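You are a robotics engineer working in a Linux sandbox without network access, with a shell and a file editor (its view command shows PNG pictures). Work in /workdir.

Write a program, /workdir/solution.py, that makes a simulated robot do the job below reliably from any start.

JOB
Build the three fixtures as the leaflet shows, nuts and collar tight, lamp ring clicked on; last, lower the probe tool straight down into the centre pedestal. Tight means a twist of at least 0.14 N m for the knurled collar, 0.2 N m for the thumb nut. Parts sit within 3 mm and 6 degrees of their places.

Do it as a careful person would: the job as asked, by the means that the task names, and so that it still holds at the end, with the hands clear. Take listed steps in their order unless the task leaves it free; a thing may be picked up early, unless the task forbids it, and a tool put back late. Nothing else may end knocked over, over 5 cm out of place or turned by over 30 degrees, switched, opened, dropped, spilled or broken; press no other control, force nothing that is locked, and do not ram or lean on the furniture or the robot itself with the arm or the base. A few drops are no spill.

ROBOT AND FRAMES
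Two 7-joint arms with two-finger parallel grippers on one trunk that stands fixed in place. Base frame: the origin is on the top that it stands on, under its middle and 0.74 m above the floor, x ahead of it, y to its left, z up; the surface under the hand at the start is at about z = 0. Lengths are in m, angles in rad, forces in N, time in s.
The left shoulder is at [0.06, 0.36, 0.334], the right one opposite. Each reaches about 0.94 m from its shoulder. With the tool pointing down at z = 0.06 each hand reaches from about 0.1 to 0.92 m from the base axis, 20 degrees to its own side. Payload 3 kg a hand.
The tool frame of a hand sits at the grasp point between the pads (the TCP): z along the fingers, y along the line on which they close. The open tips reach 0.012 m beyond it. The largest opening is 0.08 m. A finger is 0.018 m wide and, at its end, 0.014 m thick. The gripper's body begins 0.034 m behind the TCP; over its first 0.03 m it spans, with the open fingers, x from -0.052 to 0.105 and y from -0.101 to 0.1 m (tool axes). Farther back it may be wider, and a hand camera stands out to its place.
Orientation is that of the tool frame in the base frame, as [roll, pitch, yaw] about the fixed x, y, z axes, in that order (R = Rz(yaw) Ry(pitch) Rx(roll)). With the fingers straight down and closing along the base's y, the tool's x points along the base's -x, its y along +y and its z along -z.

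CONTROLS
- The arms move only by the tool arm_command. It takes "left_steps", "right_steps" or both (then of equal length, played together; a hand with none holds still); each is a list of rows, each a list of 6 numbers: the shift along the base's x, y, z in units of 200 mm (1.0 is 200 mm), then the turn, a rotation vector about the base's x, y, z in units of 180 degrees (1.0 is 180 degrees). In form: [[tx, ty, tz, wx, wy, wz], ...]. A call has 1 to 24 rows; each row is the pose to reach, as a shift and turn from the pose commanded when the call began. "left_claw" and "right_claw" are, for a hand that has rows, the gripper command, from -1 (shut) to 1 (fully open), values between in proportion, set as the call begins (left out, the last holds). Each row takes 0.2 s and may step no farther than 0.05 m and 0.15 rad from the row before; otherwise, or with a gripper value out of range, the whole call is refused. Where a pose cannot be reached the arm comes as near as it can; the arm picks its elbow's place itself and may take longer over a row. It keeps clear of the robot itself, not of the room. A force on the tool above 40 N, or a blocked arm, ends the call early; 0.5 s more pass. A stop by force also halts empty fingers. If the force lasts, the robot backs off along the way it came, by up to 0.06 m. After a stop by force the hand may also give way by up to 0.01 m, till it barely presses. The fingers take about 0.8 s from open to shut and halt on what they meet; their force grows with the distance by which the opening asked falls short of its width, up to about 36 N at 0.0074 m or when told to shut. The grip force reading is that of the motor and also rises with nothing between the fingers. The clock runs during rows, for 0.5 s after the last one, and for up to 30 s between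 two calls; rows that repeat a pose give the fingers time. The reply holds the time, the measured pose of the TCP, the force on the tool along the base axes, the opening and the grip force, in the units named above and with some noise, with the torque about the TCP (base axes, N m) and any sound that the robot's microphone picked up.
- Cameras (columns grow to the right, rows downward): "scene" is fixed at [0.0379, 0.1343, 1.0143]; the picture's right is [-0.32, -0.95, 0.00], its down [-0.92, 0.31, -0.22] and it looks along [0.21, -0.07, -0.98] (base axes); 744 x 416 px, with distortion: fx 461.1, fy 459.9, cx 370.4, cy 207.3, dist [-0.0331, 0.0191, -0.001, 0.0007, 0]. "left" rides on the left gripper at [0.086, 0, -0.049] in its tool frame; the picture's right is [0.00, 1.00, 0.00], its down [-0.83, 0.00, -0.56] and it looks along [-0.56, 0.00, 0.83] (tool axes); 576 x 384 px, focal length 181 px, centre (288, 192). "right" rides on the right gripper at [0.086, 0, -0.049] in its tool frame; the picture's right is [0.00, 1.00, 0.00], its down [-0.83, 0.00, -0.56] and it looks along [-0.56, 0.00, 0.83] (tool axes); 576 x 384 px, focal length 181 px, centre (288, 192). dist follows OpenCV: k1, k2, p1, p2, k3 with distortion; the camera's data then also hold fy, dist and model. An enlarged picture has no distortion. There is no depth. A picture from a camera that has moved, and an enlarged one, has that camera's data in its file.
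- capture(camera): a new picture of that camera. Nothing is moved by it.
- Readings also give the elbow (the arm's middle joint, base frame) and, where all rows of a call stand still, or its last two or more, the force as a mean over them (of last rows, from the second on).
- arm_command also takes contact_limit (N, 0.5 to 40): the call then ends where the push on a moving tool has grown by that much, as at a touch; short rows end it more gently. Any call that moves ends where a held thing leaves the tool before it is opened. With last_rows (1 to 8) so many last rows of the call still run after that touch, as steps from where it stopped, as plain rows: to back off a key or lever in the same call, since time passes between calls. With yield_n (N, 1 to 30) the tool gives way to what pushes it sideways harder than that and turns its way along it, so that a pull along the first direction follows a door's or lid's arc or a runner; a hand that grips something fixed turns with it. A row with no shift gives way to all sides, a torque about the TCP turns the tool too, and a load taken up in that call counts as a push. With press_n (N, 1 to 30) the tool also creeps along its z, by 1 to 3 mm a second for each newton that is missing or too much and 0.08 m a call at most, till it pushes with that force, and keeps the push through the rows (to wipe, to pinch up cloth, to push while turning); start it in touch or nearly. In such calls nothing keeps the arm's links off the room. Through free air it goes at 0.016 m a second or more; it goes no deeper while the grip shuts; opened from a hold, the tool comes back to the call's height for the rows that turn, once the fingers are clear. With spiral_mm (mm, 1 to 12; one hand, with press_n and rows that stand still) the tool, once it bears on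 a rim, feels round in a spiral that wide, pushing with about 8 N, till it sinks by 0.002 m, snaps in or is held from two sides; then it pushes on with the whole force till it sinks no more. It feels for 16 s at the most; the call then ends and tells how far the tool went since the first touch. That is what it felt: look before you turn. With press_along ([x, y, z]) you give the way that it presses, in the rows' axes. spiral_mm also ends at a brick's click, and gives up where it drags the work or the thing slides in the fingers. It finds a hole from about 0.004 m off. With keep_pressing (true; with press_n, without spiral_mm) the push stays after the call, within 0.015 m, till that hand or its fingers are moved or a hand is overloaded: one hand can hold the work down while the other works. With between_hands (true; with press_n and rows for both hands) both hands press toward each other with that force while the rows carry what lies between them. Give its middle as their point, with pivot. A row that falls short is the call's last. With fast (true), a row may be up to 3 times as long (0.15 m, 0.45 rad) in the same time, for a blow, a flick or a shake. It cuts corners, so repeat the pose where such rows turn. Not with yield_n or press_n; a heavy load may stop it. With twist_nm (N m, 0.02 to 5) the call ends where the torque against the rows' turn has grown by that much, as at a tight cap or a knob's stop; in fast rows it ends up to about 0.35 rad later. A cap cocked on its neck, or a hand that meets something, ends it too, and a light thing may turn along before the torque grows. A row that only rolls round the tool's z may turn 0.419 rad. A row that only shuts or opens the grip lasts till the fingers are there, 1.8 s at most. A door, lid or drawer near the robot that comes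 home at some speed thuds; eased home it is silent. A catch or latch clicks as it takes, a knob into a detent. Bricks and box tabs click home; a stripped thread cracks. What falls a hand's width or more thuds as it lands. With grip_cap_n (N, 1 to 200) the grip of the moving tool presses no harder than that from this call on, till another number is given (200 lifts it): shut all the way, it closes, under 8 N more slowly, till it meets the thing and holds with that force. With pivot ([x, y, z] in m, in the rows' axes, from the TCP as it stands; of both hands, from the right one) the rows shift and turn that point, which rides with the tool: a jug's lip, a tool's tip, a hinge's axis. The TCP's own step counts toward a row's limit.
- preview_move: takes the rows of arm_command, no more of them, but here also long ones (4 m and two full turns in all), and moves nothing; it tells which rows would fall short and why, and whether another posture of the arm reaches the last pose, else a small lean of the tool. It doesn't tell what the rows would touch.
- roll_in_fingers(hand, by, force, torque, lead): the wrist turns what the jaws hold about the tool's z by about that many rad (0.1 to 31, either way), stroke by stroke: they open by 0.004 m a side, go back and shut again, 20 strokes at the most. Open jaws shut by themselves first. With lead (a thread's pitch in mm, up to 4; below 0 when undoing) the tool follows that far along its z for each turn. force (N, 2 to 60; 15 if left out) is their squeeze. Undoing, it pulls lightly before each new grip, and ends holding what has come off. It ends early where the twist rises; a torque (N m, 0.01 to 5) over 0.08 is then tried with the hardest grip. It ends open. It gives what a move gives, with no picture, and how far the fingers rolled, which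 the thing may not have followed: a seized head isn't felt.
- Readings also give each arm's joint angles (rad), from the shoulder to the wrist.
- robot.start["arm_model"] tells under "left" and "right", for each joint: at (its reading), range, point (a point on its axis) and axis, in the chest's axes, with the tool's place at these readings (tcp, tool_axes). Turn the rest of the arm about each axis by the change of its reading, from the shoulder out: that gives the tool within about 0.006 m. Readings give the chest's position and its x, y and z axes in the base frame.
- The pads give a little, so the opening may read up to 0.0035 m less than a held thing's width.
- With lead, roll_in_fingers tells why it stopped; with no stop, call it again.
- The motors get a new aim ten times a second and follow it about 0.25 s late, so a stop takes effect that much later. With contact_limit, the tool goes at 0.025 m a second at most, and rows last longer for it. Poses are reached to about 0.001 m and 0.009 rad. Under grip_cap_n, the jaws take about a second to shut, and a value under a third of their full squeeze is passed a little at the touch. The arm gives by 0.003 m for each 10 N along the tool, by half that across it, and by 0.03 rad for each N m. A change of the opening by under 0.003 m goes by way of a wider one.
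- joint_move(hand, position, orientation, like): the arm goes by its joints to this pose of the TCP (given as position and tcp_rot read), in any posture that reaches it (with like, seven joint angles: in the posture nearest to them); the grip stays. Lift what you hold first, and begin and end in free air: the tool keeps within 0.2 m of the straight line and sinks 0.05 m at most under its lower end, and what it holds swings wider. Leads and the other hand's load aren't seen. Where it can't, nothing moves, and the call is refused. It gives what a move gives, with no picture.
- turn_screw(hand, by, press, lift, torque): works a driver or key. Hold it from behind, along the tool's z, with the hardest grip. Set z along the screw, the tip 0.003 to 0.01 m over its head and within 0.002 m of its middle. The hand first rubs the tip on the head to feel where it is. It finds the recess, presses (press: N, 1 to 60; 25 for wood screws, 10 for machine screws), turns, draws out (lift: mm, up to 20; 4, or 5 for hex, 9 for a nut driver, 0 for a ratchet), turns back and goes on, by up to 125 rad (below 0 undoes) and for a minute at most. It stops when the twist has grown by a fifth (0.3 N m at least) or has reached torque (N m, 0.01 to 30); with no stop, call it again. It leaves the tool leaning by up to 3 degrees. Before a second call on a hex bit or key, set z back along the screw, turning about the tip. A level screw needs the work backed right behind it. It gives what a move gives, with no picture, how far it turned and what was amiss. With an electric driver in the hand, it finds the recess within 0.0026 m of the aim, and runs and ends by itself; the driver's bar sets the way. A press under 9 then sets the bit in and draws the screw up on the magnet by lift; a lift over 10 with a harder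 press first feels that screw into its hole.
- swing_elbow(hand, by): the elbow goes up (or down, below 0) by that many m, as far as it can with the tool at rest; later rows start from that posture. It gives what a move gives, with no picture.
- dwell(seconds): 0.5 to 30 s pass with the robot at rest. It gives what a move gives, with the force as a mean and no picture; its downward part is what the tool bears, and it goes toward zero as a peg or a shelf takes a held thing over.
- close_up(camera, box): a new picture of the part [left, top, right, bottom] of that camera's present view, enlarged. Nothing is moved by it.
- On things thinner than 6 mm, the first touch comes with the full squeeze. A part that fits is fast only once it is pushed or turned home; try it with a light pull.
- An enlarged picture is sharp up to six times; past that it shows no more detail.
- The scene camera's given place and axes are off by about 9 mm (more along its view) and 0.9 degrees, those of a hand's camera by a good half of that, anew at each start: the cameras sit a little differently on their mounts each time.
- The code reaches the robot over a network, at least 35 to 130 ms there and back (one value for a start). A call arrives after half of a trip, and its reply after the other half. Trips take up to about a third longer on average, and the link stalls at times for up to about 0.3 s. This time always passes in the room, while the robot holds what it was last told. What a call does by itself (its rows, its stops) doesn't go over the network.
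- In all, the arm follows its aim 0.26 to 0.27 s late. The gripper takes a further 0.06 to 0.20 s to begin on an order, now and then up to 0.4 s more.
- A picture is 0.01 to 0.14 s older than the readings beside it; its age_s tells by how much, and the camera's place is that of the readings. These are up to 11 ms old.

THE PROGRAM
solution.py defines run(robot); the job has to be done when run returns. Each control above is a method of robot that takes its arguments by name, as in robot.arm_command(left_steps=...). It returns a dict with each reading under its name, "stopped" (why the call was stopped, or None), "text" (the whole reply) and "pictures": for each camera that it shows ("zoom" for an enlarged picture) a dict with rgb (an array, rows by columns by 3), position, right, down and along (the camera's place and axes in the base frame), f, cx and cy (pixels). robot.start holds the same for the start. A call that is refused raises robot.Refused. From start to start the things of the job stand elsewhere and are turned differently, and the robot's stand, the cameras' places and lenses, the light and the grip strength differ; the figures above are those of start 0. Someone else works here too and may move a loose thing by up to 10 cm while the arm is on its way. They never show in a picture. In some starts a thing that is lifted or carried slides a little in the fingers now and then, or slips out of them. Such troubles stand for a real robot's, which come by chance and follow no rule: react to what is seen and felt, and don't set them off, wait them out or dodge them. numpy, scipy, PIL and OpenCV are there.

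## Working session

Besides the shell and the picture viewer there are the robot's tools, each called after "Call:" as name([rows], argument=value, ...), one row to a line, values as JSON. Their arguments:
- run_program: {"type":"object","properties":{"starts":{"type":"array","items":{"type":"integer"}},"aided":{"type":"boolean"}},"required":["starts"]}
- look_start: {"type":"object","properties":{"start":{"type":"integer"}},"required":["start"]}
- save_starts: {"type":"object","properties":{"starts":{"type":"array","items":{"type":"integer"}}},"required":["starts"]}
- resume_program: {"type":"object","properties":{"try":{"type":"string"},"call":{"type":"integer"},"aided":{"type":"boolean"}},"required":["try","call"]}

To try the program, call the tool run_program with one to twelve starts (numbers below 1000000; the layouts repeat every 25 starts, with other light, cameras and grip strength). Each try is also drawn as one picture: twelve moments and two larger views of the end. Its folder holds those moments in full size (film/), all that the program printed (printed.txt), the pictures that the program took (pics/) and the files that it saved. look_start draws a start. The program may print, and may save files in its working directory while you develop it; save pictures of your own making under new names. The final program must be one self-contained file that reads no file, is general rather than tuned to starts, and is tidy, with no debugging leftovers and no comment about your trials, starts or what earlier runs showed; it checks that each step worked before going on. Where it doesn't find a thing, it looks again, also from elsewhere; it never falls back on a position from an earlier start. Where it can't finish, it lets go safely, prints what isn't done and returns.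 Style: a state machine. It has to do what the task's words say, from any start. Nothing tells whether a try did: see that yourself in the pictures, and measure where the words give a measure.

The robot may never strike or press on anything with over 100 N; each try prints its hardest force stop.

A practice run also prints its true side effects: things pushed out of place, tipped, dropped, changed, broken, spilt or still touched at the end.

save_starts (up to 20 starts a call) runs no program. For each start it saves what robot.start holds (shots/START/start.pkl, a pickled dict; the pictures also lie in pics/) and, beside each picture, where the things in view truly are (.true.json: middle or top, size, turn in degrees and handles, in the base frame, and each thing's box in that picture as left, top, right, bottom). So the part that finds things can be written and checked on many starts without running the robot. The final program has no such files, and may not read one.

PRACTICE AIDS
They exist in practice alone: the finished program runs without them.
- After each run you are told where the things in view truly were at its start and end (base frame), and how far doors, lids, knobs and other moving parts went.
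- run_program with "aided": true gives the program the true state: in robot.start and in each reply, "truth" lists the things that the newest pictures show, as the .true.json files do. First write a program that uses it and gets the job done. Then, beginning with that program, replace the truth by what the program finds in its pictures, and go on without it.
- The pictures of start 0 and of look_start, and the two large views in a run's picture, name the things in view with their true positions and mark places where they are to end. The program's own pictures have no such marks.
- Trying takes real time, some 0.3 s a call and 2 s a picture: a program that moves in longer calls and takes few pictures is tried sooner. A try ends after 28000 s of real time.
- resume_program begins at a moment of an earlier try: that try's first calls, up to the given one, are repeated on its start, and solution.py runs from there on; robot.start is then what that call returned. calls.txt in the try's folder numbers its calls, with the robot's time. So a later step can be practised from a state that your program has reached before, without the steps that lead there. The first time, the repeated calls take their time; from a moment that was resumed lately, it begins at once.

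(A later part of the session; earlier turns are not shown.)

View /workdir/v/a.png

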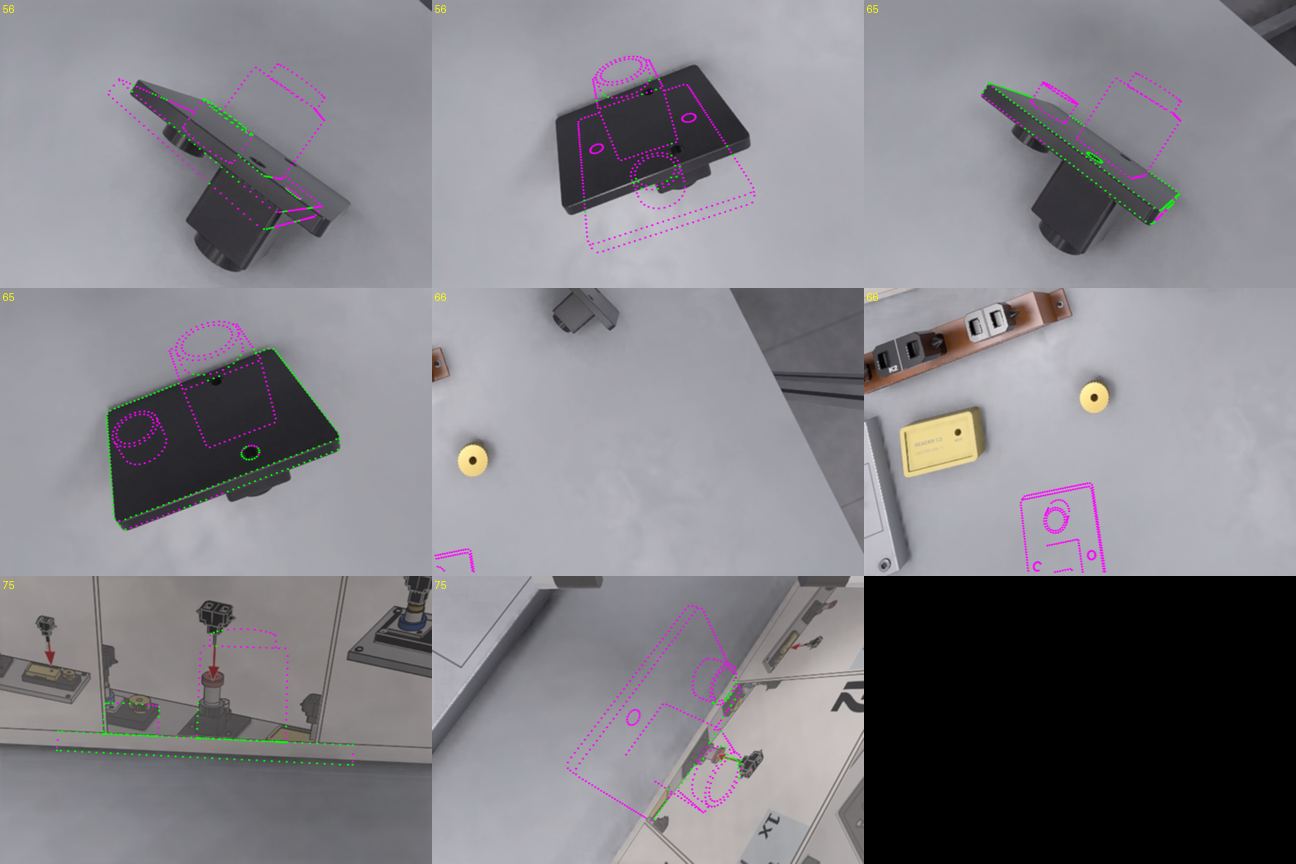

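```bash
cd /workdir && wc -l src/*.py && cat src/a_head.py src/b_parts.py
```

```text
   181 src/a_head.py
   115 src/b_parts.py
   247 src/c_fit.py
   213 src/d_find.py
   264 src/e_arm.py
   406 src/f_plan.py
   515 src/g_job.py
  1941 total
"""Builds the three fixtures of the FIXTURE ROW leaflet with two arms and their hand cameras."""
from collections import namedtuple
from copy import copy
from enum import Enum
from functools import lru_cache
from itertools import chain, islice, product

import cv2
import numpy as np
from scipy.optimize import least_squares
from scipy.spatial import cKDTree
from scipy.spatial.transform import Rotation

MM = 0.001
DEG = np.pi / 180
UP = np.array([0.0, 0.0, 1.0])
HANDS = ("left", "right")


# ---------------------------------------------------------------- geometry

def turn(vector):
    return Rotation.from_rotvec(vector).as_matrix()


def turn_of(matrix):
    return Rotation.from_matrix(matrix).as_rotvec()


def wrap(angle, period=2 * np.pi):
    return (angle + period / 2) % period - period / 2


def unit(vector):
    return vector / np.linalg.norm(vector, axis=-1, keepdims=True)


class Pose:
    """A rigid placement: a position p and a rotation R."""

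    def __init__(self, p=(0, 0, 0), R=None):
        self.p = np.array(p, float)
        self.R = np.eye(3) if R is None else R

    @staticmethod
    def level(p, yaw):
        return Pose(p, turn(UP * yaw))

    def __mul__(self, other):
        return Pose(self.p + self.R @ other.p, self.R @ other.R)

    def inv(self):
        return Pose(-self.p @ self.R, self.R.T)

    def to_world(self, points):
        return np.asarray(points) @ self.R.T + self.p

    def to_local(self, points):
        return (np.asarray(points) - self.p) @ self.R

    def shifted(self, offset):
        return Pose(self.p + offset, self.R)

    def turned(self, rotation, about):
        """The pose turned by a rotation vector in its own axes, about a point in its own frame."""
        R = turn(rotation)
        return self * Pose(about - R @ about, R)

    @property
    def yaw(self):
        return np.arctan2(self.R[1, 0] - self.R[0, 1], self.R[0, 0] + self.R[1, 1])

    @property
    def tilt(self):
        return np.arccos(np.clip(self.R[2, 2], -1, 1))


class Prism:
    """An upright prism with a rounded-rectangle outline, given in mm.

    kind: "solid" has edges and hides things, "bulk" only hides things,
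    "rim" is the mouth of a hole, "under" one in the underside, and "line" is a printed outline.
    """

    def __init__(self, kind, u, v, half_u, half_v, corner, low, high):
        self.kind = kind
        self.centre = np.array([u, v]) * MM
        self.half = np.array([half_u, half_v]) * MM
        self.corner, self.low, self.high = corner * MM, low * MM, high * MM
        self.measures = np.r_[self.centre, self.half - self.corner, self.corner, (low + high) * MM / 2, (high - low) * MM / 2]

    def outline(self, spacing):
        """Points round the outline and the outward normal at each."""
        a, b = self.half - self.corner
        points, normals = [], []
        for k, (su, sv) in enumerate(((1, 1), (-1, 1), (-1, -1), (1, -1))):
            if self.corner > 0.4 * MM:
                n = max(int(self.corner * np.pi / 2 / spacing), 5 if max(a, b) < 1e-6 else 1)
                angle = (k + (np.arange(n) + 0.5) / n) * np.pi / 2
                normals.append(np.c_[np.cos(angle), np.sin(angle)])
                points.append([su * a, sv * b] + self.corner * normals[-1])
            normal = np.array([(su - sv) / 2, (su + sv) / 2])
            half_side, along = (a, [1, 0]) if normal[1] else (b, [0, 1])
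            n = int(2 * half_side / spacing + 0.5)
            if n:
                steps = ((np.arange(n) + 0.5) / n * 2 - 1) * half_side
                normals.append(np.tile(normal, (n, 1)))
                points.append(normal * self.half + steps[:, None] * along)
        return np.vstack(points) + self.centre, np.vstack(normals)


def box(half_u, half_v, corner, low, high, u=0, v=0, kind="solid"):
    return Prism(kind, u, v, half_u, half_v, corner, low, high)


def rod(radius, low, high, u=0, v=0, kind="solid"):
    return Prism(kind, u, v, radius, radius, radius, low, high)


def hole(radius, z, u=0, v=0):
    return Prism("rim", u, v, radius, radius, radius, z, z)


def bore(radius, u=0, v=0):
    return Prism("under", u, v, radius, radius, radius, 0, 0)


def pocket(half_u, half_v, corner, z, u=0, v=0, kind="rim"):
    return Prism(kind, u, v, half_u, half_v, corner, z, z)


def bodies(shape):
    return [prism for prism in shape if prism.kind in ("solid", "bulk")]


def shape_size(shape):
    """How far the shape reaches from its upright axis."""
    return max(np.linalg.norm(np.abs(p.centre) + p.half - p.corner) + p.corner for p in shape)


def moved(shape, u, z):
    """A copy of the shape, shifted by so many mm."""
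    return [Prism(p.kind, p.centre[0] / MM + u, p.centre[1] / MM, *p.half / MM, p.corner / MM, p.low / MM + z, p.high / MM + z)
            for p in shape]


def skin(shape, spacing=3 * MM):
    """Points spread over the walls and tops of a shape."""
    points = []
    for prism in bodies(shape):
        rim = prism.outline(spacing)[0]
        for z in np.linspace(prism.low, prism.high, int((prism.high - prism.low) / (8 * MM)) + 2):
            points.append(np.c_[rim, np.full(len(rim), z)])
        top = step_grid(*((half, 8 * MM) for half in prism.half), 0) + np.r_[prism.centre, prism.high]
        points.append(top[distance([prism], top) < 1e-6])
    return np.vstack(points)


def distance(shape, points):
    """Signed distance of each point (last axis x, y, z) from the shape."""
    x, y, z = np.reshape(points, (-1, 3)).T.astype(np.float32, order="C")
    u, v, half_u, half_v, corner, middle, half_height = np.float32([prism.measures for prism in bodies(shape)]).T[..., None]

    def beyond(a, b):
        return np.sqrt(np.maximum(a, 0) ** 2 + np.maximum(b, 0) ** 2) + np.minimum(np.maximum(a, b), 0)

    side = beyond(np.abs(x - u) - half_u, np.abs(y - v) - half_v) - corner
    return beyond(side, np.abs(z - middle) - half_height).min(0).reshape(np.shape(points)[:-1])


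def nearby(points, centre, radius):
    """Those of the points that are within the radius of the centre, seen from above."""
    return points[(points[:, 0] - centre[0]) ** 2 + (points[:, 1] - centre[1]) ** 2 < radius ** 2]


def step_grid(*ranges):
    """All combinations of the ranges, each a (limit, stride) pair or 0."""
    lines = [np.arange(-round(r[0] / r[1]), round(r[0] / r[1]) + 1) * r[1] if r else [0.0] for r in ranges]
    return np.stack(np.meshgrid(*lines, indexing="ij"), -1).reshape(-1, len(ranges))


# ---------------------------------------------------------------- the things of the job
# Sizes in mm. A thing's frame has its origin under its middle, u along the row and v away from the robot.

class Kind:
    """What a thing looks like.

    face: the height of the outline by which it is searched for.
    period: the turn after which it looks the same (0 for a round thing).
    paint: a prism inside it, on whose outline the colour is read.
    tint: its colour against the table's, as log red/green and log blue/green.
    topples: the turns about u and v, in degrees, after which it can also lie still.
    """

    def __init__(self, name, shape, face=0, period=360, paint=None, tint=(0, 0), topples=()):
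        self.name, self.shape, self.paint, self.tint = name, shape, paint, np.array(tint)
        self.face, self.period = face * MM, period * DEG
        self.height = max(prism.high for prism in shape)
        self.middle = UP * self.height / 2
        self.size = shape_size(shape)
        self.reach = np.hypot(self.size, self.height / 2)
        self.skin = skin(shape)
        self.toppled = [self.grounded(Pose(-self.middle).turned(np.r_[angles, 0] * DEG, self.middle)) for angles in topples]

    def grounded(self, pose, level=0.0):
        """The pose shifted up or down so that the thing's lowest point is at this level."""
        return pose.shifted(UP * (level - self.lowest(pose)))

    def at_rest(self, pose):
        """The thing let down to lie still in the nearest way that it can, with its middle over the origin."""
        ups = [turn(UP * yaw) @ rest.R[2] for rest in [Pose()] + self.toppled for yaw in np.arange(0, 2 * np.pi, self.period or DEG)]
        up = pose.R @ max(ups, key=lambda up: up @ pose.R[2])
        R = turn(np.cross(up, UP) / np.sinc(np.arccos(min(up[2], 1)) / np.pi)) @ pose.R
        return self.grounded(Pose(-R @ self.middle, R))

    def lowest(self, pose):
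        return pose.to_world(self.skin)[:, 2].min()


SIDE, OVER = (90, 0), (180, 0)
RUST, BRASS, RED = (0.6, -0.38), (0.22, -0.7), (1.2, 0.08)
BASE_PLATE = Kind("base plate", [
    box(178.4, 58.3, 0, 0, 12, v=0.6), pocket(46.7, 26.7, 0, 12, u=-118, kind="line"),
    pocket(31.7, 40.75, 0, 12, v=11, kind="line"), pocket(52.7, 26.7, 0, 12, u=122, kind="line"),
    rod(2.5, 12, 20.5, -158, -18, "bulk"), rod(2.5, 12, 22, -22.2, 0, "bulk"), rod(2.5, 12, 22, 22.2, 0, "bulk"),
    rod(2.5, 12, 19.5, 106, 0, "bulk"), rod(3, 12, 37, -86.2, 0, "bulk"), rod(3, 12, 38, 158.7, 0, "bulk")],
    12, 360, pocket(170, 50, 0, 10))
PARTS_RACK = Kind("parts rack", [box(84.5, 16.5, 0, 3, 13.5), box(98.5, 16.6, 0, 0, 3)],
                  13.5, 180, pocket(80, 13, 0, 8), RUST)
TOOL_RACK = Kind("tool rack", [box(84, 14, 0, 38.4, 49.5), box(98, 14, 0, 0, 3),
                               box(3, 14, 0, 3, 38.4, u=-81), box(3, 14, 0, 3, 38.4, u=81)],
                 49.5, 180, pocket(80, 11, 0, 42), RUST)
LEAFLET = Kind("leaflet", [box(210, 148.5, 0, -1, 0, v=148.5)])
LEAFLET_SLOPE = 62 * DEG
STAND = Kind("plate stand", [box(28, 15, 0, 0, 3), box(2, 15, 0, 3, 11, u=-11), box(2, 15, 0, 3, 11, u=11)],
             3, 180, pocket(25, 12, 0, 2), RUST)

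ROTARY = Kind("rotary base", [
    box(46, 26, 3, 0, 12), hole(10.3, 12, -14), hole(3.7, 12, 32), hole(2.8, 12, -40, -18),
    rod(1.9, 12, 16.3, -30, 12), rod(1.9, 12, 16.3, 2, -12), bore(3.4, 32), bore(2.85, -40, -18)],
    12, 360, pocket(42, 22, 0, 9), topples=[OVER])
NEST = Kind("nest base", [
    box(51.7, 25.8, 3, 0, 12.5), pocket(31.4, 20.45, 0, 12.6, u=-16), hole(3, 8.6, -16), hole(3.55, 12.6, 36.5),
    bore(3.45, -16), bore(3.3, 36.5)], 12.6, 360, pocket(48, 22, 0, 9), topples=[OVER])
PEDESTAL = Kind("pedestal block", [
    box(30.4, 39.9, 3, 0, 5.1), box(13.4, 13.4, 0, 5.1, 33.5, v=-11), rod(11, 33.5, 39.7, 0, -11),
    hole(8.85, 39.7, 0, -11), rod(9.1, 5.1, 15, 0, 25.3), hole(7.5, 15, 0, 25.3),
    hole(3.1, 5.1, -22.5, -11), hole(3.1, 5.1, 22.5, -11), bore(3.1, -22.5, -11), bore(3.1, 22.5, -11)],
    5.1, 360, pocket(27, 36, 0, 4), topples=[(65, 0), (0, 64), (0, -64)])
HOUSING = Kind("reader housing", [
    box(30.8, 19.9, 4, 0, 14.4), pocket(26.9, 16, 2, 14.4), hole(2.9, 12.9, 16, 5)],
    14.4, 360, pocket(26, 16, 0, 12), (0.12, -0.7), [OVER])
STEEL = Kind("steel plate", [
    box(21.8, 18.85, 2, 0, 4.9), hole(10.85, 4.9), hole(2.8, 4.9, -16, 12), hole(2.8, 4.9, 16, -12),
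    bore(10.85), bore(2.8, -16, 12), bore(2.8, 16, -12)], 4.9, 180, pocket(18, 15, 8, 4), topples=[OVER])
NUTS = [Kind(name, [rod(12.2, 7, 16.9), hole(3.25, 16.9), rod(7.45, 0, 7), bore(4.2)], 16.9, 0, hole(8, 15), BRASS, [SIDE, OVER])
        for name in ("first thumb nut", "second thumb nut")]
BLUE_RING = Kind("blue ring", [rod(14.9, 0, 9), hole(11, 9), bore(11)], 9, 0, hole(13, 8), (-0.68, 0.56), [SIDE])
LAMP_RING = Kind("lamp ring", [rod(11.3, 0.1, 9.3), hole(3.15, 9.5), bore(9.6)], 9.5, 0, hole(7.5, 9), RED, [SIDE, OVER])
COLLAR = Kind("knurled collar", [rod(13.65, 0, 13), hole(8.8, 13), bore(11.2)], 13, 0, hole(11.2, 12), topples=[SIDE, OVER])
CELL = Kind("green cell", [rod(7.1, 17.5, 23.4), rod(2.1, 23.4, 24.8), rod(7.1, 0, 17.5), bore(6.6)],
            23.4, 0, hole(3, 22), topples=[SIDE])
CHROME = Kind("chrome barrel", [rod(9.9, 12.3, 35.3), hole(8.2, 36), hole(7.15, 35.2), rod(9.9, 1, 12.3), bore(9),
                                rod(8.7, 0, 1, kind="bulk")],
              36, 0, hole(8.5, 35), topples=[SIDE, OVER])
CORE = Kind("brass core", [rod(8.9, 23.6, 30.8), pocket(1.75, 4.5, 0, 30.8), rod(6.85, 0.9, 23.6), bore(6.1),
                           rod(5.8, 0, 1, kind="bulk")], 30.8, 180, hole(6.5, 29), BRASS, [(85, 0), OVER])
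CONTACT = Kind("spring contact", [rod(5.4, 0.9, 36.7), rod(1.75, 36.7, 40.1), bore(4.6), rod(4.3, 0, 1, kind="bulk")],
               37, 0, hole(3.5, 25), RED, [SIDE])
BARREL = Kind("pedestal barrel", [rod(8.55, 0, 61.8), hole(2.4, 62), bore(5.85)], 62, 0, hole(5.5, 60), topples=[SIDE, OVER])
PROBE = Kind("probe tool", [
    box(14.6, 9.9, 3.5, 51.5, 64), box(9.1, 7.8, 0, 47, 51.5), box(6.35, 6.35, 0, 35.4, 47), rod(1.1, 0, 35.4),
    pocket(3.8, 5.7, 0, 64, u=-8.3), pocket(3.8, 5.7, 0, 64, u=8.3), box(20.5, 1.5, 0, 54, 58, kind="bulk")],
    64, 180, pocket(11, 7, 0, 60), topples=[SIDE, (80, 0), OVER])
KEY = Kind("key tool", [
    box(15.7, 10.7, 3.5, 45.2, 61.3), box(10.8, 9.1, 0, 39.6, 45.2), box(8.35, 8.35, 0, 24.5, 39.6),
    box(1.33, 3.9, 0, 0, 24.5), pocket(3.8, 5.7, 0, 61.3, u=-9.5), pocket(3.8, 5.7, 0, 61.3, u=9.5),
    box(21.5, 1.5, 0, 50, 54, kind="bulk")], 61.3, 180, pocket(12, 8, 0, 57), topples=[SIDE, (82, 0), OVER])
STYLUS = Kind("stylus tool", [
    box(13.8, 10.35, 3.5, 53.6, 68.7), box(8.9, 8.9, 0, 49, 53.6), box(7.1, 7.1, 0, 38, 49), rod(2.44, 0, 38),
    pocket(3.8, 5.7, 0, 68.7, u=-7.55), pocket(3.8, 5.7, 0, 68.7, u=7.55), box(19.5, 1.5, 0, 58, 62, kind="bulk")],
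    68.7, 180, pocket(10, 7, 0, 64), topples=[SIDE, (82, 0), OVER])
TOOLS = (PROBE, KEY, STYLUS)

# What each rack holds: the part, its place along the rack and the height of its foot.
SLOTS = {PARTS_RACK: ((CHROME, -63, 4), (CORE, -21, 4), (CONTACT, 21, 4), (BARREL, 63, 4)),
         TOOL_RACK: ((PROBE, -56, 14.5), (KEY, 0, 25.5), (STYLUS, 56, 12))}


class Thing:
    """A thing of some kind and where it was last seen."""

    def __init__(self, kind, pose):
        self.kind, self.pose, self.points = kind, pose, pose.to_world(kind.skin)
```

```bash
cd /workdir && cat src/c_fit.py
```

```text
# ---------------------------------------------------------------- pictures and edge fitting

class View:
    """One picture, with the place of the hand that took it and of the camera on that hand."""

    def __init__(self, picture, hand, mount, blockers=()):
        self.f = picture["f"]
        self.middle = np.array([picture["cx"], picture["cy"]]) - 0.5
        self.size = np.array(picture["rgb"].shape[1::-1])
        self.hand, self.camera = hand, hand * mount
        self.blockers = list(blockers)
        self.smooth = cv2.GaussianBlur(picture["rgb"].astype(np.float32), (0, 0), 0.8)
        self.grey = np.median(np.log(self.smooth[::6, ::6].reshape(-1, 3) + 8), 0)

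    def behind(self, blockers):
        """The same view, with more things (pose, shape) in the way."""
        view = copy(self)
        view.blockers = self.blockers + blockers
        return view

    def project(self, points, camera=None):
        q = (camera or self.camera).to_local(points)
        depth = np.maximum(q[..., 2], 1e-3)
        return self.middle + self.f * q[..., :2] / depth[..., None], depth

    def inside(self, pixels, margin=2):
        return ((pixels >= margin) & (pixels <= self.size - 1 - margin)).all(-1)

    def sample(self, pixels, image=None):
        pixels = np.clip(pixels, -9, 9999).astype(np.float32)
        flat = pixels.reshape(len(pixels), -1, 2)
        image = self.smooth if image is None else image
        found = cv2.remap(image, flat, None, cv2.INTER_LINEAR, borderMode=cv2.BORDER_REPLICATE)
        return found.reshape(pixels.shape[:-1] + image.shape[2:])

    def on_plane(self, pixels, z):
        rays = np.c_[(np.atleast_2d(pixels) - self.middle) / self.f, np.ones(len(np.atleast_2d(pixels)))]
        rays = rays @ self.camera.R.T
        return self.camera.p + rays * ((z - self.camera.p[2]) / rays[:, 2:])


def given_camera(picture):
    axes = np.array([picture["right"], picture["down"], picture["along"]], float).T
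    return Pose(picture["position"], Rotation.from_matrix(axes).as_matrix())


RAY_STEPS = np.array([1.2, 2.2, 3.5, 5, 7, 10, 13, 17, 21, 26, 32, 38, 45, 53, 62, 72]) * MM


def hidden(points, eye, pose, shape, margin):
    """Which points the shape at this pose hides from the eye."""
    points, eye = pose.to_local(points), pose.to_local(eye)
    rays, covered = unit(eye - points), np.zeros(len(points), bool)
    gaps = distance(shape, points[:, None] + rays[:, None] * (np.array([9, 27, 45, 63]) * MM)[:, None])
    near = gaps.min(1, initial=1) < 9 * MM + margin
    covered[near] = distance(shape, points[near, None] + rays[near, None] * RAY_STEPS[:, None]).min(1, initial=1) < margin
    return covered


def visible_edges(shape, pose, view, spacing):
    """The shape's edge points that the view sees: points and tangents (part frame), prism numbers."""
    eye = pose.to_local(view.camera.p)
    points, tangents, owners = [], [], []
    for number, prism in enumerate(shape):
        if prism.kind == "bulk":
            continue
        xy, normals = prism.outline(spacing)
        along = np.c_[-normals[:, 1], normals[:, 0], np.zeros(len(xy))]
        facing = ((eye[:2] - xy) * normals).sum(1) > 0.15 * np.abs(eye[2] - prism.low)
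        every = np.ones(len(xy), bool)
        face_on = (eye[2] > prism.high) != (prism.kind == "under")
        rings = [(prism.high, every if face_on else facing & (prism.kind == "solid"))]
        if prism.kind == "solid":
            rings.append((prism.low, facing if eye[2] > prism.low else every))
            fine, outward = prism.outline(0.15 * MM if prism.corner > 0.4 * MM else spacing)
            if (np.abs(eye[:2] - prism.centre) > prism.half).any():
                ahead = prism.centre - eye[:2]
                rays = fine - eye[:2]
                bearing = np.arctan2(rays @ [-ahead[1], ahead[0]], rays @ ahead)
                heights = np.arange(prism.low + 0.8 * MM, prism.high - 0.7 * MM, spacing)
                if np.linalg.norm(ahead) > 0.3 * abs(eye[2] - prism.high):
                    for k in (bearing.argmin(), bearing.argmax()):
                        points.append(np.c_[np.tile(fine[k], (len(heights), 1)), heights])
                        tangents.append(np.tile(UP, (len(heights), 1)))
                        owners.append(np.full(len(heights), number))
        for z, keep in rings:
            points.append(np.c_[xy, np.full(len(xy), z)][keep])
            tangents.append(along[keep])
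            owners.append(np.full(keep.sum(), number))
    points, tangents, owners = np.vstack(points), np.vstack(tangents), np.concatenate(owners)
    world = pose.to_world(points)
    recessed = np.array([prism.kind == "rim" for prism in shape])[owners] & (distance(shape, points) < -MM)
    keep = view.inside(view.project(world)[0], 4) & (recessed | ~hidden(world, view.camera.p, pose, shape, -0.25 * MM))
    for other_pose, other_shape in view.blockers:
        keep &= ~hidden(world, view.camera.p, other_pose, other_shape, 0.5 * MM)
    return points[keep], tangents[keep], owners[keep]


class Edges:
    """The edge strength across each visible edge point of a shape in one view."""

    def __init__(self, shape, pose, view, reach, spacing):
        self.view = view
        self.points, tangents, self.owners = visible_edges(shape, pose, view, spacing)
        if len(self.points) == 0:
            return
        world = pose.to_world(self.points)
        self.pixels, depth = view.project(world)
        along = unit(view.project(world + tangents @ pose.R.T * 0.1 * MM)[0] - self.pixels + 1e-9)
        self.normals = along[:, ::-1] * [1, -1]
        self.scale = depth / view.f
        width = min(reach / np.median(self.scale) + 1.5, 110)
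        self.offsets = np.arange(-round(2 * width), round(2 * width) + 1) / 2
        wide = np.arange(-round(2 * width) - 6, round(2 * width) + 7) / 2
        spots = self.pixels[:, None] + wide[:, None] * self.normals[:, None]
        profile = sum(view.sample(spots + k * along[:, None]) for k in (-1.5, 0, 1.5)) / 3
        before, after = profile[:, 3:-9], profile[:, 9:-3]
        self.response = np.linalg.norm(after - before, axis=-1)
        level = np.maximum(np.linalg.norm(before, axis=-1), np.linalg.norm(after, axis=-1))
        self.strength = self.response / (level + 40)
        printed = np.array([prism.kind == "line" for prism in shape])[self.owners]
        if printed.any():
            grey = profile[printed].mean(-1)
            self.response[printed] = (grey[:, :-12] + grey[:, 12:]) / 2 - grey[:, 6:-6]
            sides = np.minimum(grey[:, :-12], grey[:, 12:])
            self.strength[printed] = np.maximum(sides - grey[:, 6:-6], 0) / (sides + 25)
        self.strength[~view.inside(spots[:, 6:-6])] = 0

    def match(self, reach):
        """For each point the best edge near it: its pixel and how much it counts."""
        r, rows = self.response, np.arange(len(self.points))
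        peak = np.zeros(r.shape, bool)
        peak[:, 1:-1] = (r[:, 1:-1] >= r[:, :-2]) & (r[:, 1:-1] > r[:, 2:])
        distance = self.offsets * self.scale[:, None]
        width = np.maximum(reach, 1.5 * self.scale)[:, None]
        merit = peak * self.strength / (self.strength + 0.25) * np.exp(-(distance / width) ** 2)
        k = np.clip(merit.argmax(1), 1, r.shape[1] - 2)
        left, top, right = r[rows, k - 1], r[rows, k], r[rows, k + 1]
        nudge = np.clip((left - right) / np.minimum(2 * (left - 2 * top + right), -1e-6), -0.5, 0.5)
        self.found = self.pixels + (self.offsets[k] + nudge / 2)[:, None] * self.normals
        self.weight = np.clip((self.strength[rows, k] - 0.025) / 0.07, 0, 1) * peak[rows, k]

    def errors(self, pose, camera=None):
        pixels = self.view.project(pose.to_world(self.points), camera)[0]
        return ((pixels - self.found) * self.normals).sum(1) * self.scale


def nudged(pose, step, axes, pivot):
    """The pose shifted and turned by a step of six numbers, given along axes and about a pivot."""
    R = turn(axes @ step[3:])
    return Pose(pivot + R @ (pose.p - pivot) + axes @ step[:3], R @ pose.R)


class Fit:
    """A fitted pose, with the share of the expected edges that the pictures confirm."""

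    def __init__(self, pose, support, count):
        self.pose, self.support, self.count = pose, support, count

    @property
    def evidence(self):
        """By how many points the confirmed edges outweigh the missing ones."""
        return (self.support - 0.38) * self.count


def fit_shape(shape, guess, views, spread, reach=1.5 * MM, axes=None, pivot=None):
    """Fits a shape to the edges in the views. spread: how far each of the six freedoms may be off."""
    axes = np.eye(3) if axes is None else axes
    pivot = guess.p if pivot is None else pivot
    spread = np.maximum(np.array(spread, float), 1e-7)
    spacing = np.clip(shape_size(shape) / 25, 0.6 * MM, 5 * MM)
    step = np.zeros(6)
    reaches = [r for r in np.array([5, 3, 2, 1.2, 0.8]) * MM if r < reach]
    for reach in [reach] + reaches + [0.5 * MM, 0.4 * MM]:
        pose = nudged(guess, step, axes, pivot)
        sets = [Edges(shape, pose, view, 1.5 * reach, spacing) for view in views]
        sets = [edges for edges in sets if len(edges.points)]
        if not sets:
            return Fit(guess, 0.0, 0)
        for edges in sets:
            edges.match(reach)
        weight = np.concatenate([edges.weight for edges in sets])
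        pixel = np.concatenate([edges.scale for edges in sets])

        def errors(trial):
            placed = nudged(guess, trial, axes, pivot)
            return np.concatenate([edges.errors(placed) for edges in sets])

        error = errors(step)
        slope = np.array([errors(step + 1e-5 * e) - error for e in np.eye(6)]).T / 1e-5
        noise = np.maximum(reach / 2.5, 0.6 * pixel)
        change = np.zeros(6)
        for _ in range(6):
            w = 0.15 * weight / (noise ** 2 + (error + slope @ change) ** 2)
            system = slope.T @ (slope * w[:, None]) + np.diag(spread ** -2)
            change = np.linalg.solve(system, -slope.T @ (w * error) - step / spread ** 2)
        step = step + change
    close = np.abs(errors(step)) < np.maximum(0.45 * MM, 1.1 * pixel)
    return Fit(nudged(guess, step, axes, pivot), float(np.mean(close * np.minimum(2 * weight, 1))), len(close))


def scan_shape(shape, guess, views, steps, axes=None, pivot=None, keep=1):
    """Tries many small steps (rows of six numbers) and returns the poses whose edges match best."""
    axes = np.eye(3) if axes is None else axes
    pivot = guess.p if pivot is None else pivot
    size = shape_size(shape)
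    score = np.zeros(len(steps))
    for view in views:
        points, tangents, _ = visible_edges(shape, guess, view, max(size / 14, MM))
        if len(points) == 0:
            continue
        world = guess.to_world(points)
        pixels, depth = view.project(world)
        along = unit(view.project(world + tangents @ guess.R.T * 0.1 * MM)[0] - pixels + 1e-9)
        doubled = np.c_[along[:, 1] ** 2 - along[:, 0] ** 2, -2 * along[:, 0] * along[:, 1]]
        field = edge_field(view.smooth, max(0.45 * MM * view.f / np.median(depth), 0.7))
        for rotation in np.unique(steps[:, 3:], axis=0):
            chosen = np.flatnonzero((steps[:, 3:] == rotation).all(1))
            turned = nudged(guess, np.r_[0, 0, 0, rotation], axes, pivot).to_world(points)
            spots = view.project(turned + (steps[chosen, :3] @ axes.T)[:, None])[0]
            agree = (view.sample(spots, field) * doubled).sum(-1) * view.inside(spots, 0)
            score[chosen] += np.maximum(agree, 0).mean(1)
    weights = np.array([1, 1, 1, size, size, size])
    best = []
    while len(best) < keep and score.max() > -1:
        k = score.argmax()
        best.append(nudged(guess, steps[k], axes, pivot))
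        score[np.linalg.norm((steps - steps[k]) * weights, axis=1) < 2.2 * MM] = -1
    return best or [guess]


def edge_field(image, blur):
    """Edge direction at each pixel as a doubled angle, its length saturating with contrast."""
    gx, gy = (cv2.Sobel(image, cv2.CV_32F, *d, ksize=3, scale=0.125) for d in ((1, 0), (0, 1)))
    xx, yy, xy = (gx * gx).sum(-1), (gy * gy).sum(-1), (gx * gy).sum(-1)
    floor = (0.03 * np.linalg.norm(image, axis=-1) + 1.5) ** 2
    field = np.dstack([xx - yy, 2 * xy]) / (xx + yy + floor)[..., None]
    return cv2.GaussianBlur(field.astype(np.float32), (0, 0), blur)


def search_shape(shape, guess, views, steps, spread, axes=None, pivot=None, keep=3):
    """A scan followed by a fit of its best results."""
    starts = scan_shape(shape, guess, views, steps, axes, pivot, keep)
    fits = [fit_shape(shape, start, views, spread, 1.2 * MM, axes, pivot) for start in starts]
    return max(fits, key=lambda fit: fit.support)
```

```bash
cd /workdir && cat src/d_find.py
```

```text
# ---------------------------------------------------------------- searching the table

def tint_match(kind, colours, view):
    """How well colours (0 to 255) agree with the kind's tint, from 0 to 1."""
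    logs = np.log(colours + 8) - view.grey
    tints = logs[..., ::2] - logs[..., 1:2]
    if not kind.tint.any():
        return np.clip(2 - np.linalg.norm(tints, axis=-1) / 0.16, 0, 1)
    way = unit(kind.tint)
    along, across = tints @ way, np.abs(tints @ [-way[1], way[0]])
    return np.clip(along / (0.25 * kind.tint @ way), 0, 1) * np.clip(2 - across / (0.22 * np.abs(along) + 0.02), 0, 1)


def paint_points(kind):
    xy = kind.paint.outline(kind.size / 12)[0]
    return np.c_[xy, np.full(len(xy), kind.paint.high)]


def tint_share(kind, pose, views):
    """The share of the thing's surface that shows its colour."""
    points = pose.to_world(paint_points(kind))
    shares = [np.zeros(1)]
    for view in views:
        pixels = view.project(points)[0]
        shares.append(tint_match(kind, view.sample(pixels), view)[view.inside(pixels)])
    return np.concatenate(shares).mean()


def flatten(kind, views, z, low, high, pitch):
    """Edge directions and tint of the views on the level plane at height z; rows run along x."""
    xs, ys = (np.arange(low[k], high[k], pitch) for k in (0, 1))
    grid = np.stack(np.broadcast_arrays(xs[:, None], ys[None, :], z), -1)
    layers = np.zeros((3,) + grid.shape[:2], np.float32)
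    for view in views:
        pixels = view.project(grid)[0]
        seen = view.inside(pixels, -0.5)
        if seen.any():
            image = view.sample(pixels)
            layers[:2, seen] = edge_field(image, 1.1)[seen].T
            layers[2, seen] = tint_match(kind, image[seen], view)
    return layers


def template(points, normals, paint, half, pitch):
    """What the layers of flatten() hold round a thing with these edge points and points of its colour."""
    kernel = np.zeros((2 * half + 1, 2 * half + 1, 3), np.float32)
    doubled = np.c_[normals[:, 1] ** 2 - normals[:, 0] ** 2, 2 * normals[:, 0] * normals[:, 1]]
    edge_cells, paint_cells = (tuple(np.clip(np.round(xy / pitch + half), 0, 2 * half).astype(int).T) for xy in (points, paint))
    np.add.at(kernel[..., :2], edge_cells, doubled / max(len(points), 1))
    np.add.at(kernel[..., 2], paint_cells, 0.5 / len(paint))
    return kernel


def best_matches(layers, templates, radius, count=12):
    """The cells at which one of the templates matches the layers best, each with that template's number."""
    scores = [sum(cv2.filter2D(layers[k], -1, kernel[..., k], borderType=cv2.BORDER_CONSTANT) for k in range(3)) for kernel in templates]
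    best, numbers = np.max(scores, 0), np.argmax(scores, 0)
    for _ in range(count):
        i, j = np.unravel_index(best.argmax(), best.shape)
        if best[i, j] < 0.5:
            return
        yield np.array([i, j]), numbers[i, j]
        best[max(i - radius, 0):i + radius + 1, max(j - radius, 0):j + radius + 1] = 0


def candidates(kind, views, zone, foot=0.0):
    """Level poses in the zone (two corners) at which edges and tint best match the thing's face."""
    pitch = MM if kind.size < 25 * MM else 1.5 * MM if kind.size < 90 * MM else 3 * MM
    low, high = np.min(zone, 0) - kind.size, np.max(zone, 0) + kind.size
    yaws = np.arange(0, kind.period, 2.5 * pitch / kind.size) if kind.period else np.zeros(1)
    face = [p.outline(pitch / 2) for p in kind.shape if p.kind not in ("bulk", "under") and abs(p.high - kind.face) < 2 * MM]
    outline = [np.vstack(x) for x in zip(*face)] + [kind.paint.outline(pitch)[0]]
    templates = (template(*(xy @ turn(UP * yaw)[:2, :2].T for xy in outline), int(kind.size / pitch) + 2, pitch) for yaw in yaws)
    for cell, number in best_matches(flatten(kind, views, foot + kind.face, low, high, pitch), templates, int(0.3 * kind.size / pitch) + 2):
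        yield Pose.level(np.r_[low + cell * pitch, foot], yaws[number])


def toppled_candidates(kind, rest, view, foot):
    """Poses at which edges and tint in the view best match the thing as it looks after toppling."""
    pitch = MM if kind.reach < 25 * MM else 1.5 * MM
    z = foot + rest.to_world(kind.middle)[2]
    corners = view.on_plane(view.size * [(0, 0), (0, 1), (1, 0), (1, 1), (0.5, 0.5)], z)[:, :2]
    centre = corners[-1]
    low, high = np.maximum(corners.min(0), centre - 0.16), np.minimum(corners.max(0), centre + 0.16)
    span = 2 * np.pi if rest.tilt < 170 * DEG else kind.period
    yaws = np.arange(0, span, 2.5 * pitch / kind.reach) if span else np.zeros(1)
    free = copy(view)
    free.blockers = []

    def look(yaw):
        pose = Pose.level(np.r_[centre, foot], yaw) * rest
        points, tangents, _ = visible_edges(kind.shape, pose, free, pitch)
        points, ahead, paint = (view.on_plane(view.project(pose.to_world(local))[0], z)[:, :2] - centre
                                for local in (points, points + tangents * 0.1 * MM, paint_points(kind)))
        return template(points, unit(ahead - points + 1e-12)[:, ::-1] * [1, -1], paint, int(1.3 * kind.reach / pitch), pitch)

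    for cell, number in best_matches(flatten(kind, [view], z, low, high, pitch), map(look, yaws), int(0.4 * kind.reach / pitch) + 2):
        yield Pose.level(np.r_[low + cell * pitch, foot], yaws[number]) * rest


def clashes(kind, pose, things):
    """Whether a thing at this pose would stand in, or right under, one of the others."""
    points = pose.to_world(kind.skin[::3])
    for other in things:
        local = other.pose.to_local(points)
        if other.kind is LEAFLET:
            inside = (np.abs(local[:, 0]) < 0.215) & (local[:, 2] < 0)
        else:
            inside = distance(other.kind.shape, local) < -2 * MM
        if inside.mean() > 0.08:
            return True
    return False


def spins(kind, pose):
    """The pose, and the turns of it about its own axis in which only small features differ."""
    stride = 20 * DEG if kind is CORE and pose.tilt < 30 * DEG else np.pi
    return [pose * Pose.level((0, 0, 0), yaw) for yaw in np.arange(0, max(kind.period - DEG, DEG), stride)]


def lookalikes(kind, pose):
    """The poses in which the thing has much the same outline."""
    poses = [pose]
    if kind.toppled and (pose.tilt > 30 * DEG or kind.toppled[-1].tilt > 170 * DEG):
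        poses.append(pose.turned([0, np.pi, 0], kind.middle))
    return [spin for each in poses for spin in spins(kind, each)]


def plausible(kind, poses, views, things, share=0.5):
    """Those of the poses that show the thing's colour and are not taken by other things."""
    return (pose for pose in poses if tint_share(kind, pose, views) > share and not clashes(kind, pose, things))


def find_loose(kind, views, zone, things, foot=0.0):
    """The best fit of a loose part that stands at the height foot, or None."""
    spread = [3 * MM, 3 * MM, 0.2 * MM, 0.002, 0.002, 0.1]
    if kind is STEEL:
        spread[2:5] = 10 * MM, 0.3, 0.3
    fits = []
    for start in islice(plausible(kind, candidates(kind, views, zone, foot), views, things), 3):
        fits += [fit_shape(kind.shape, pose, views, spread, 2 * MM) for pose in spins(kind, start)]
        if max(fit.support for fit in fits) > 0.72:
            break
    return max((fit for fit in fits if fit.support > 0.42), key=lambda fit: fit.support, default=None)


def find_toppled(kind, views, things, foot=0.0):
    """Fits of a part that has fallen over and lies at the height foot."""
    spread = [3 * MM, 3 * MM, 0.5 * MM, 0.01, 0.01, 0.1]
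    return [fit_shape(kind.shape, start, views, spread, 2 * MM, pivot=start.to_world(kind.middle))
            for rest in kind.toppled for view in views
            for start in islice(plausible(kind, toppled_candidates(kind, rest, view, foot), views, things), 2)]


def find_rack(kind, views, zone, things):
    """The best fit of a rack together with what it holds, or None."""
    shape = kind.shape + [prism for part, u, z in SLOTS.get(kind, ()) for prism in moved(part.shape, u, z)]
    steps = step_grid((27 * MM, 1.5 * MM), (18 * MM, 1.5 * MM), 0, 0, 0, (3 * DEG, 1.5 * DEG))
    starts = plausible(kind, candidates(kind, views, zone), views, things, 0.25)
    fits = [search_shape(shape, start * Pose.level((0, 0, 0), yaw), views, steps,
                         [3 * MM, 3 * MM, 0.2 * MM, 0.002, 0.002, 0.05], start.R, keep=1)
            for start in islice(starts, 2) for yaw in ((0, np.pi) if kind in SLOTS else (0,))]
    return max((fit for fit in fits if fit.support > 0.4), key=lambda fit: fit.support, default=None)


def find_plate(views):
    """The level pose of the base plate, if all the views agree on it, or None."""
    steps = step_grid((15 * MM, 1.5 * MM), (15 * MM, 1.5 * MM), (8 * MM, 4 * MM), 0, 0, 0)
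    zone = np.array([(0.15, -0.3), (0.5, 0.3)])
    for start in chain(*(islice(candidates(BASE_PLATE, [view], zone), 3) for view in views)):
        pose = Pose.level(start.p, wrap(start.yaw + np.pi / 2, np.pi) - np.pi / 2)
        fits = [search_shape(BASE_PLATE.shape, pose, [view], steps, [0.01, 0.01, 0.01, 0.02, 0.02, 0.03], keep=1) for view in views]
        if np.mean([fit.support for fit in fits]) > 0.54:
            return Pose.level(np.mean([fit.pose.p for fit in fits], 0) * [1, 1, 0], np.mean([fit.pose.yaw for fit in fits]))
    return None


def find_leaflet(views, plate):
    """The best fit of the leaflet, which stands beyond the base plate and faces the robot."""
    guess = plate * Pose((0, 0.17, 0), turn([LEAFLET_SLOPE, 0, 0]))
    steps = step_grid((0.2, 4 * MM), (0.075, 3 * MM), 0, 0, 0, (18 * DEG, DEG))
    spread = [5 * MM, 5 * MM, 0.3 * MM, 0.02, 0.002, 0.03]
    starts = scan_shape(LEAFLET.shape, guess, views, steps, plate.R, keep=4)
    return max((fit_shape(LEAFLET.shape, start, views, spread, 4 * MM, plate.R) for start in starts), key=lambda fit: fit.support)


def calibrate(views, plate):
    """Where the camera sits on its mount and where the base plate lies, from views of the plate's lines."""
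    sets = []
    for view in views:
        steps = step_grid((18 * MM, 1.5 * MM), (18 * MM, 1.5 * MM), (8 * MM, 4 * MM), 0, 0, 0)
        fit = search_shape(BASE_PLATE.shape, plate, [view], steps, [0.01, 0.01, 0.01, 0.02, 0.02, 0.03], pivot=view.hand.p * [1, 1, 0])
        if fit.support > 0.45:
            edges = Edges(BASE_PLATE.shape, fit.pose, view, MM, 3 * MM)
            edges.match(0.5 * MM)
            edges.weight *= (np.abs(edges.errors(fit.pose)) < 0.4 * MM) * np.where(edges.owners > 0, 1, 0.1)
            sets.append(edges)
    if len(sets) < len(views) - 1:
        return None
    spread = np.array([8 * MM] * 3 + [DEG] * 3 + [20 * MM, 20 * MM, 0.2 * MM, 0.1 * DEG, 0.1 * DEG, 3 * DEG])

    def placed(x):
        return CAMERA * Pose(x[:3], turn(x[3:6])), nudged(plate, x[6:], np.eye(3), plate.p)

    def errors(x):
        mount, pose = placed(x)
        misses = [e.errors(pose, e.view.hand * mount) * e.weight / np.linalg.norm(e.weight) for e in sets]
        return np.r_[np.concatenate(misses) / (0.12 * MM), x / spread]

    solved = least_squares(errors, np.zeros(12), x_scale=spread)
    return placed(solved.x)
```

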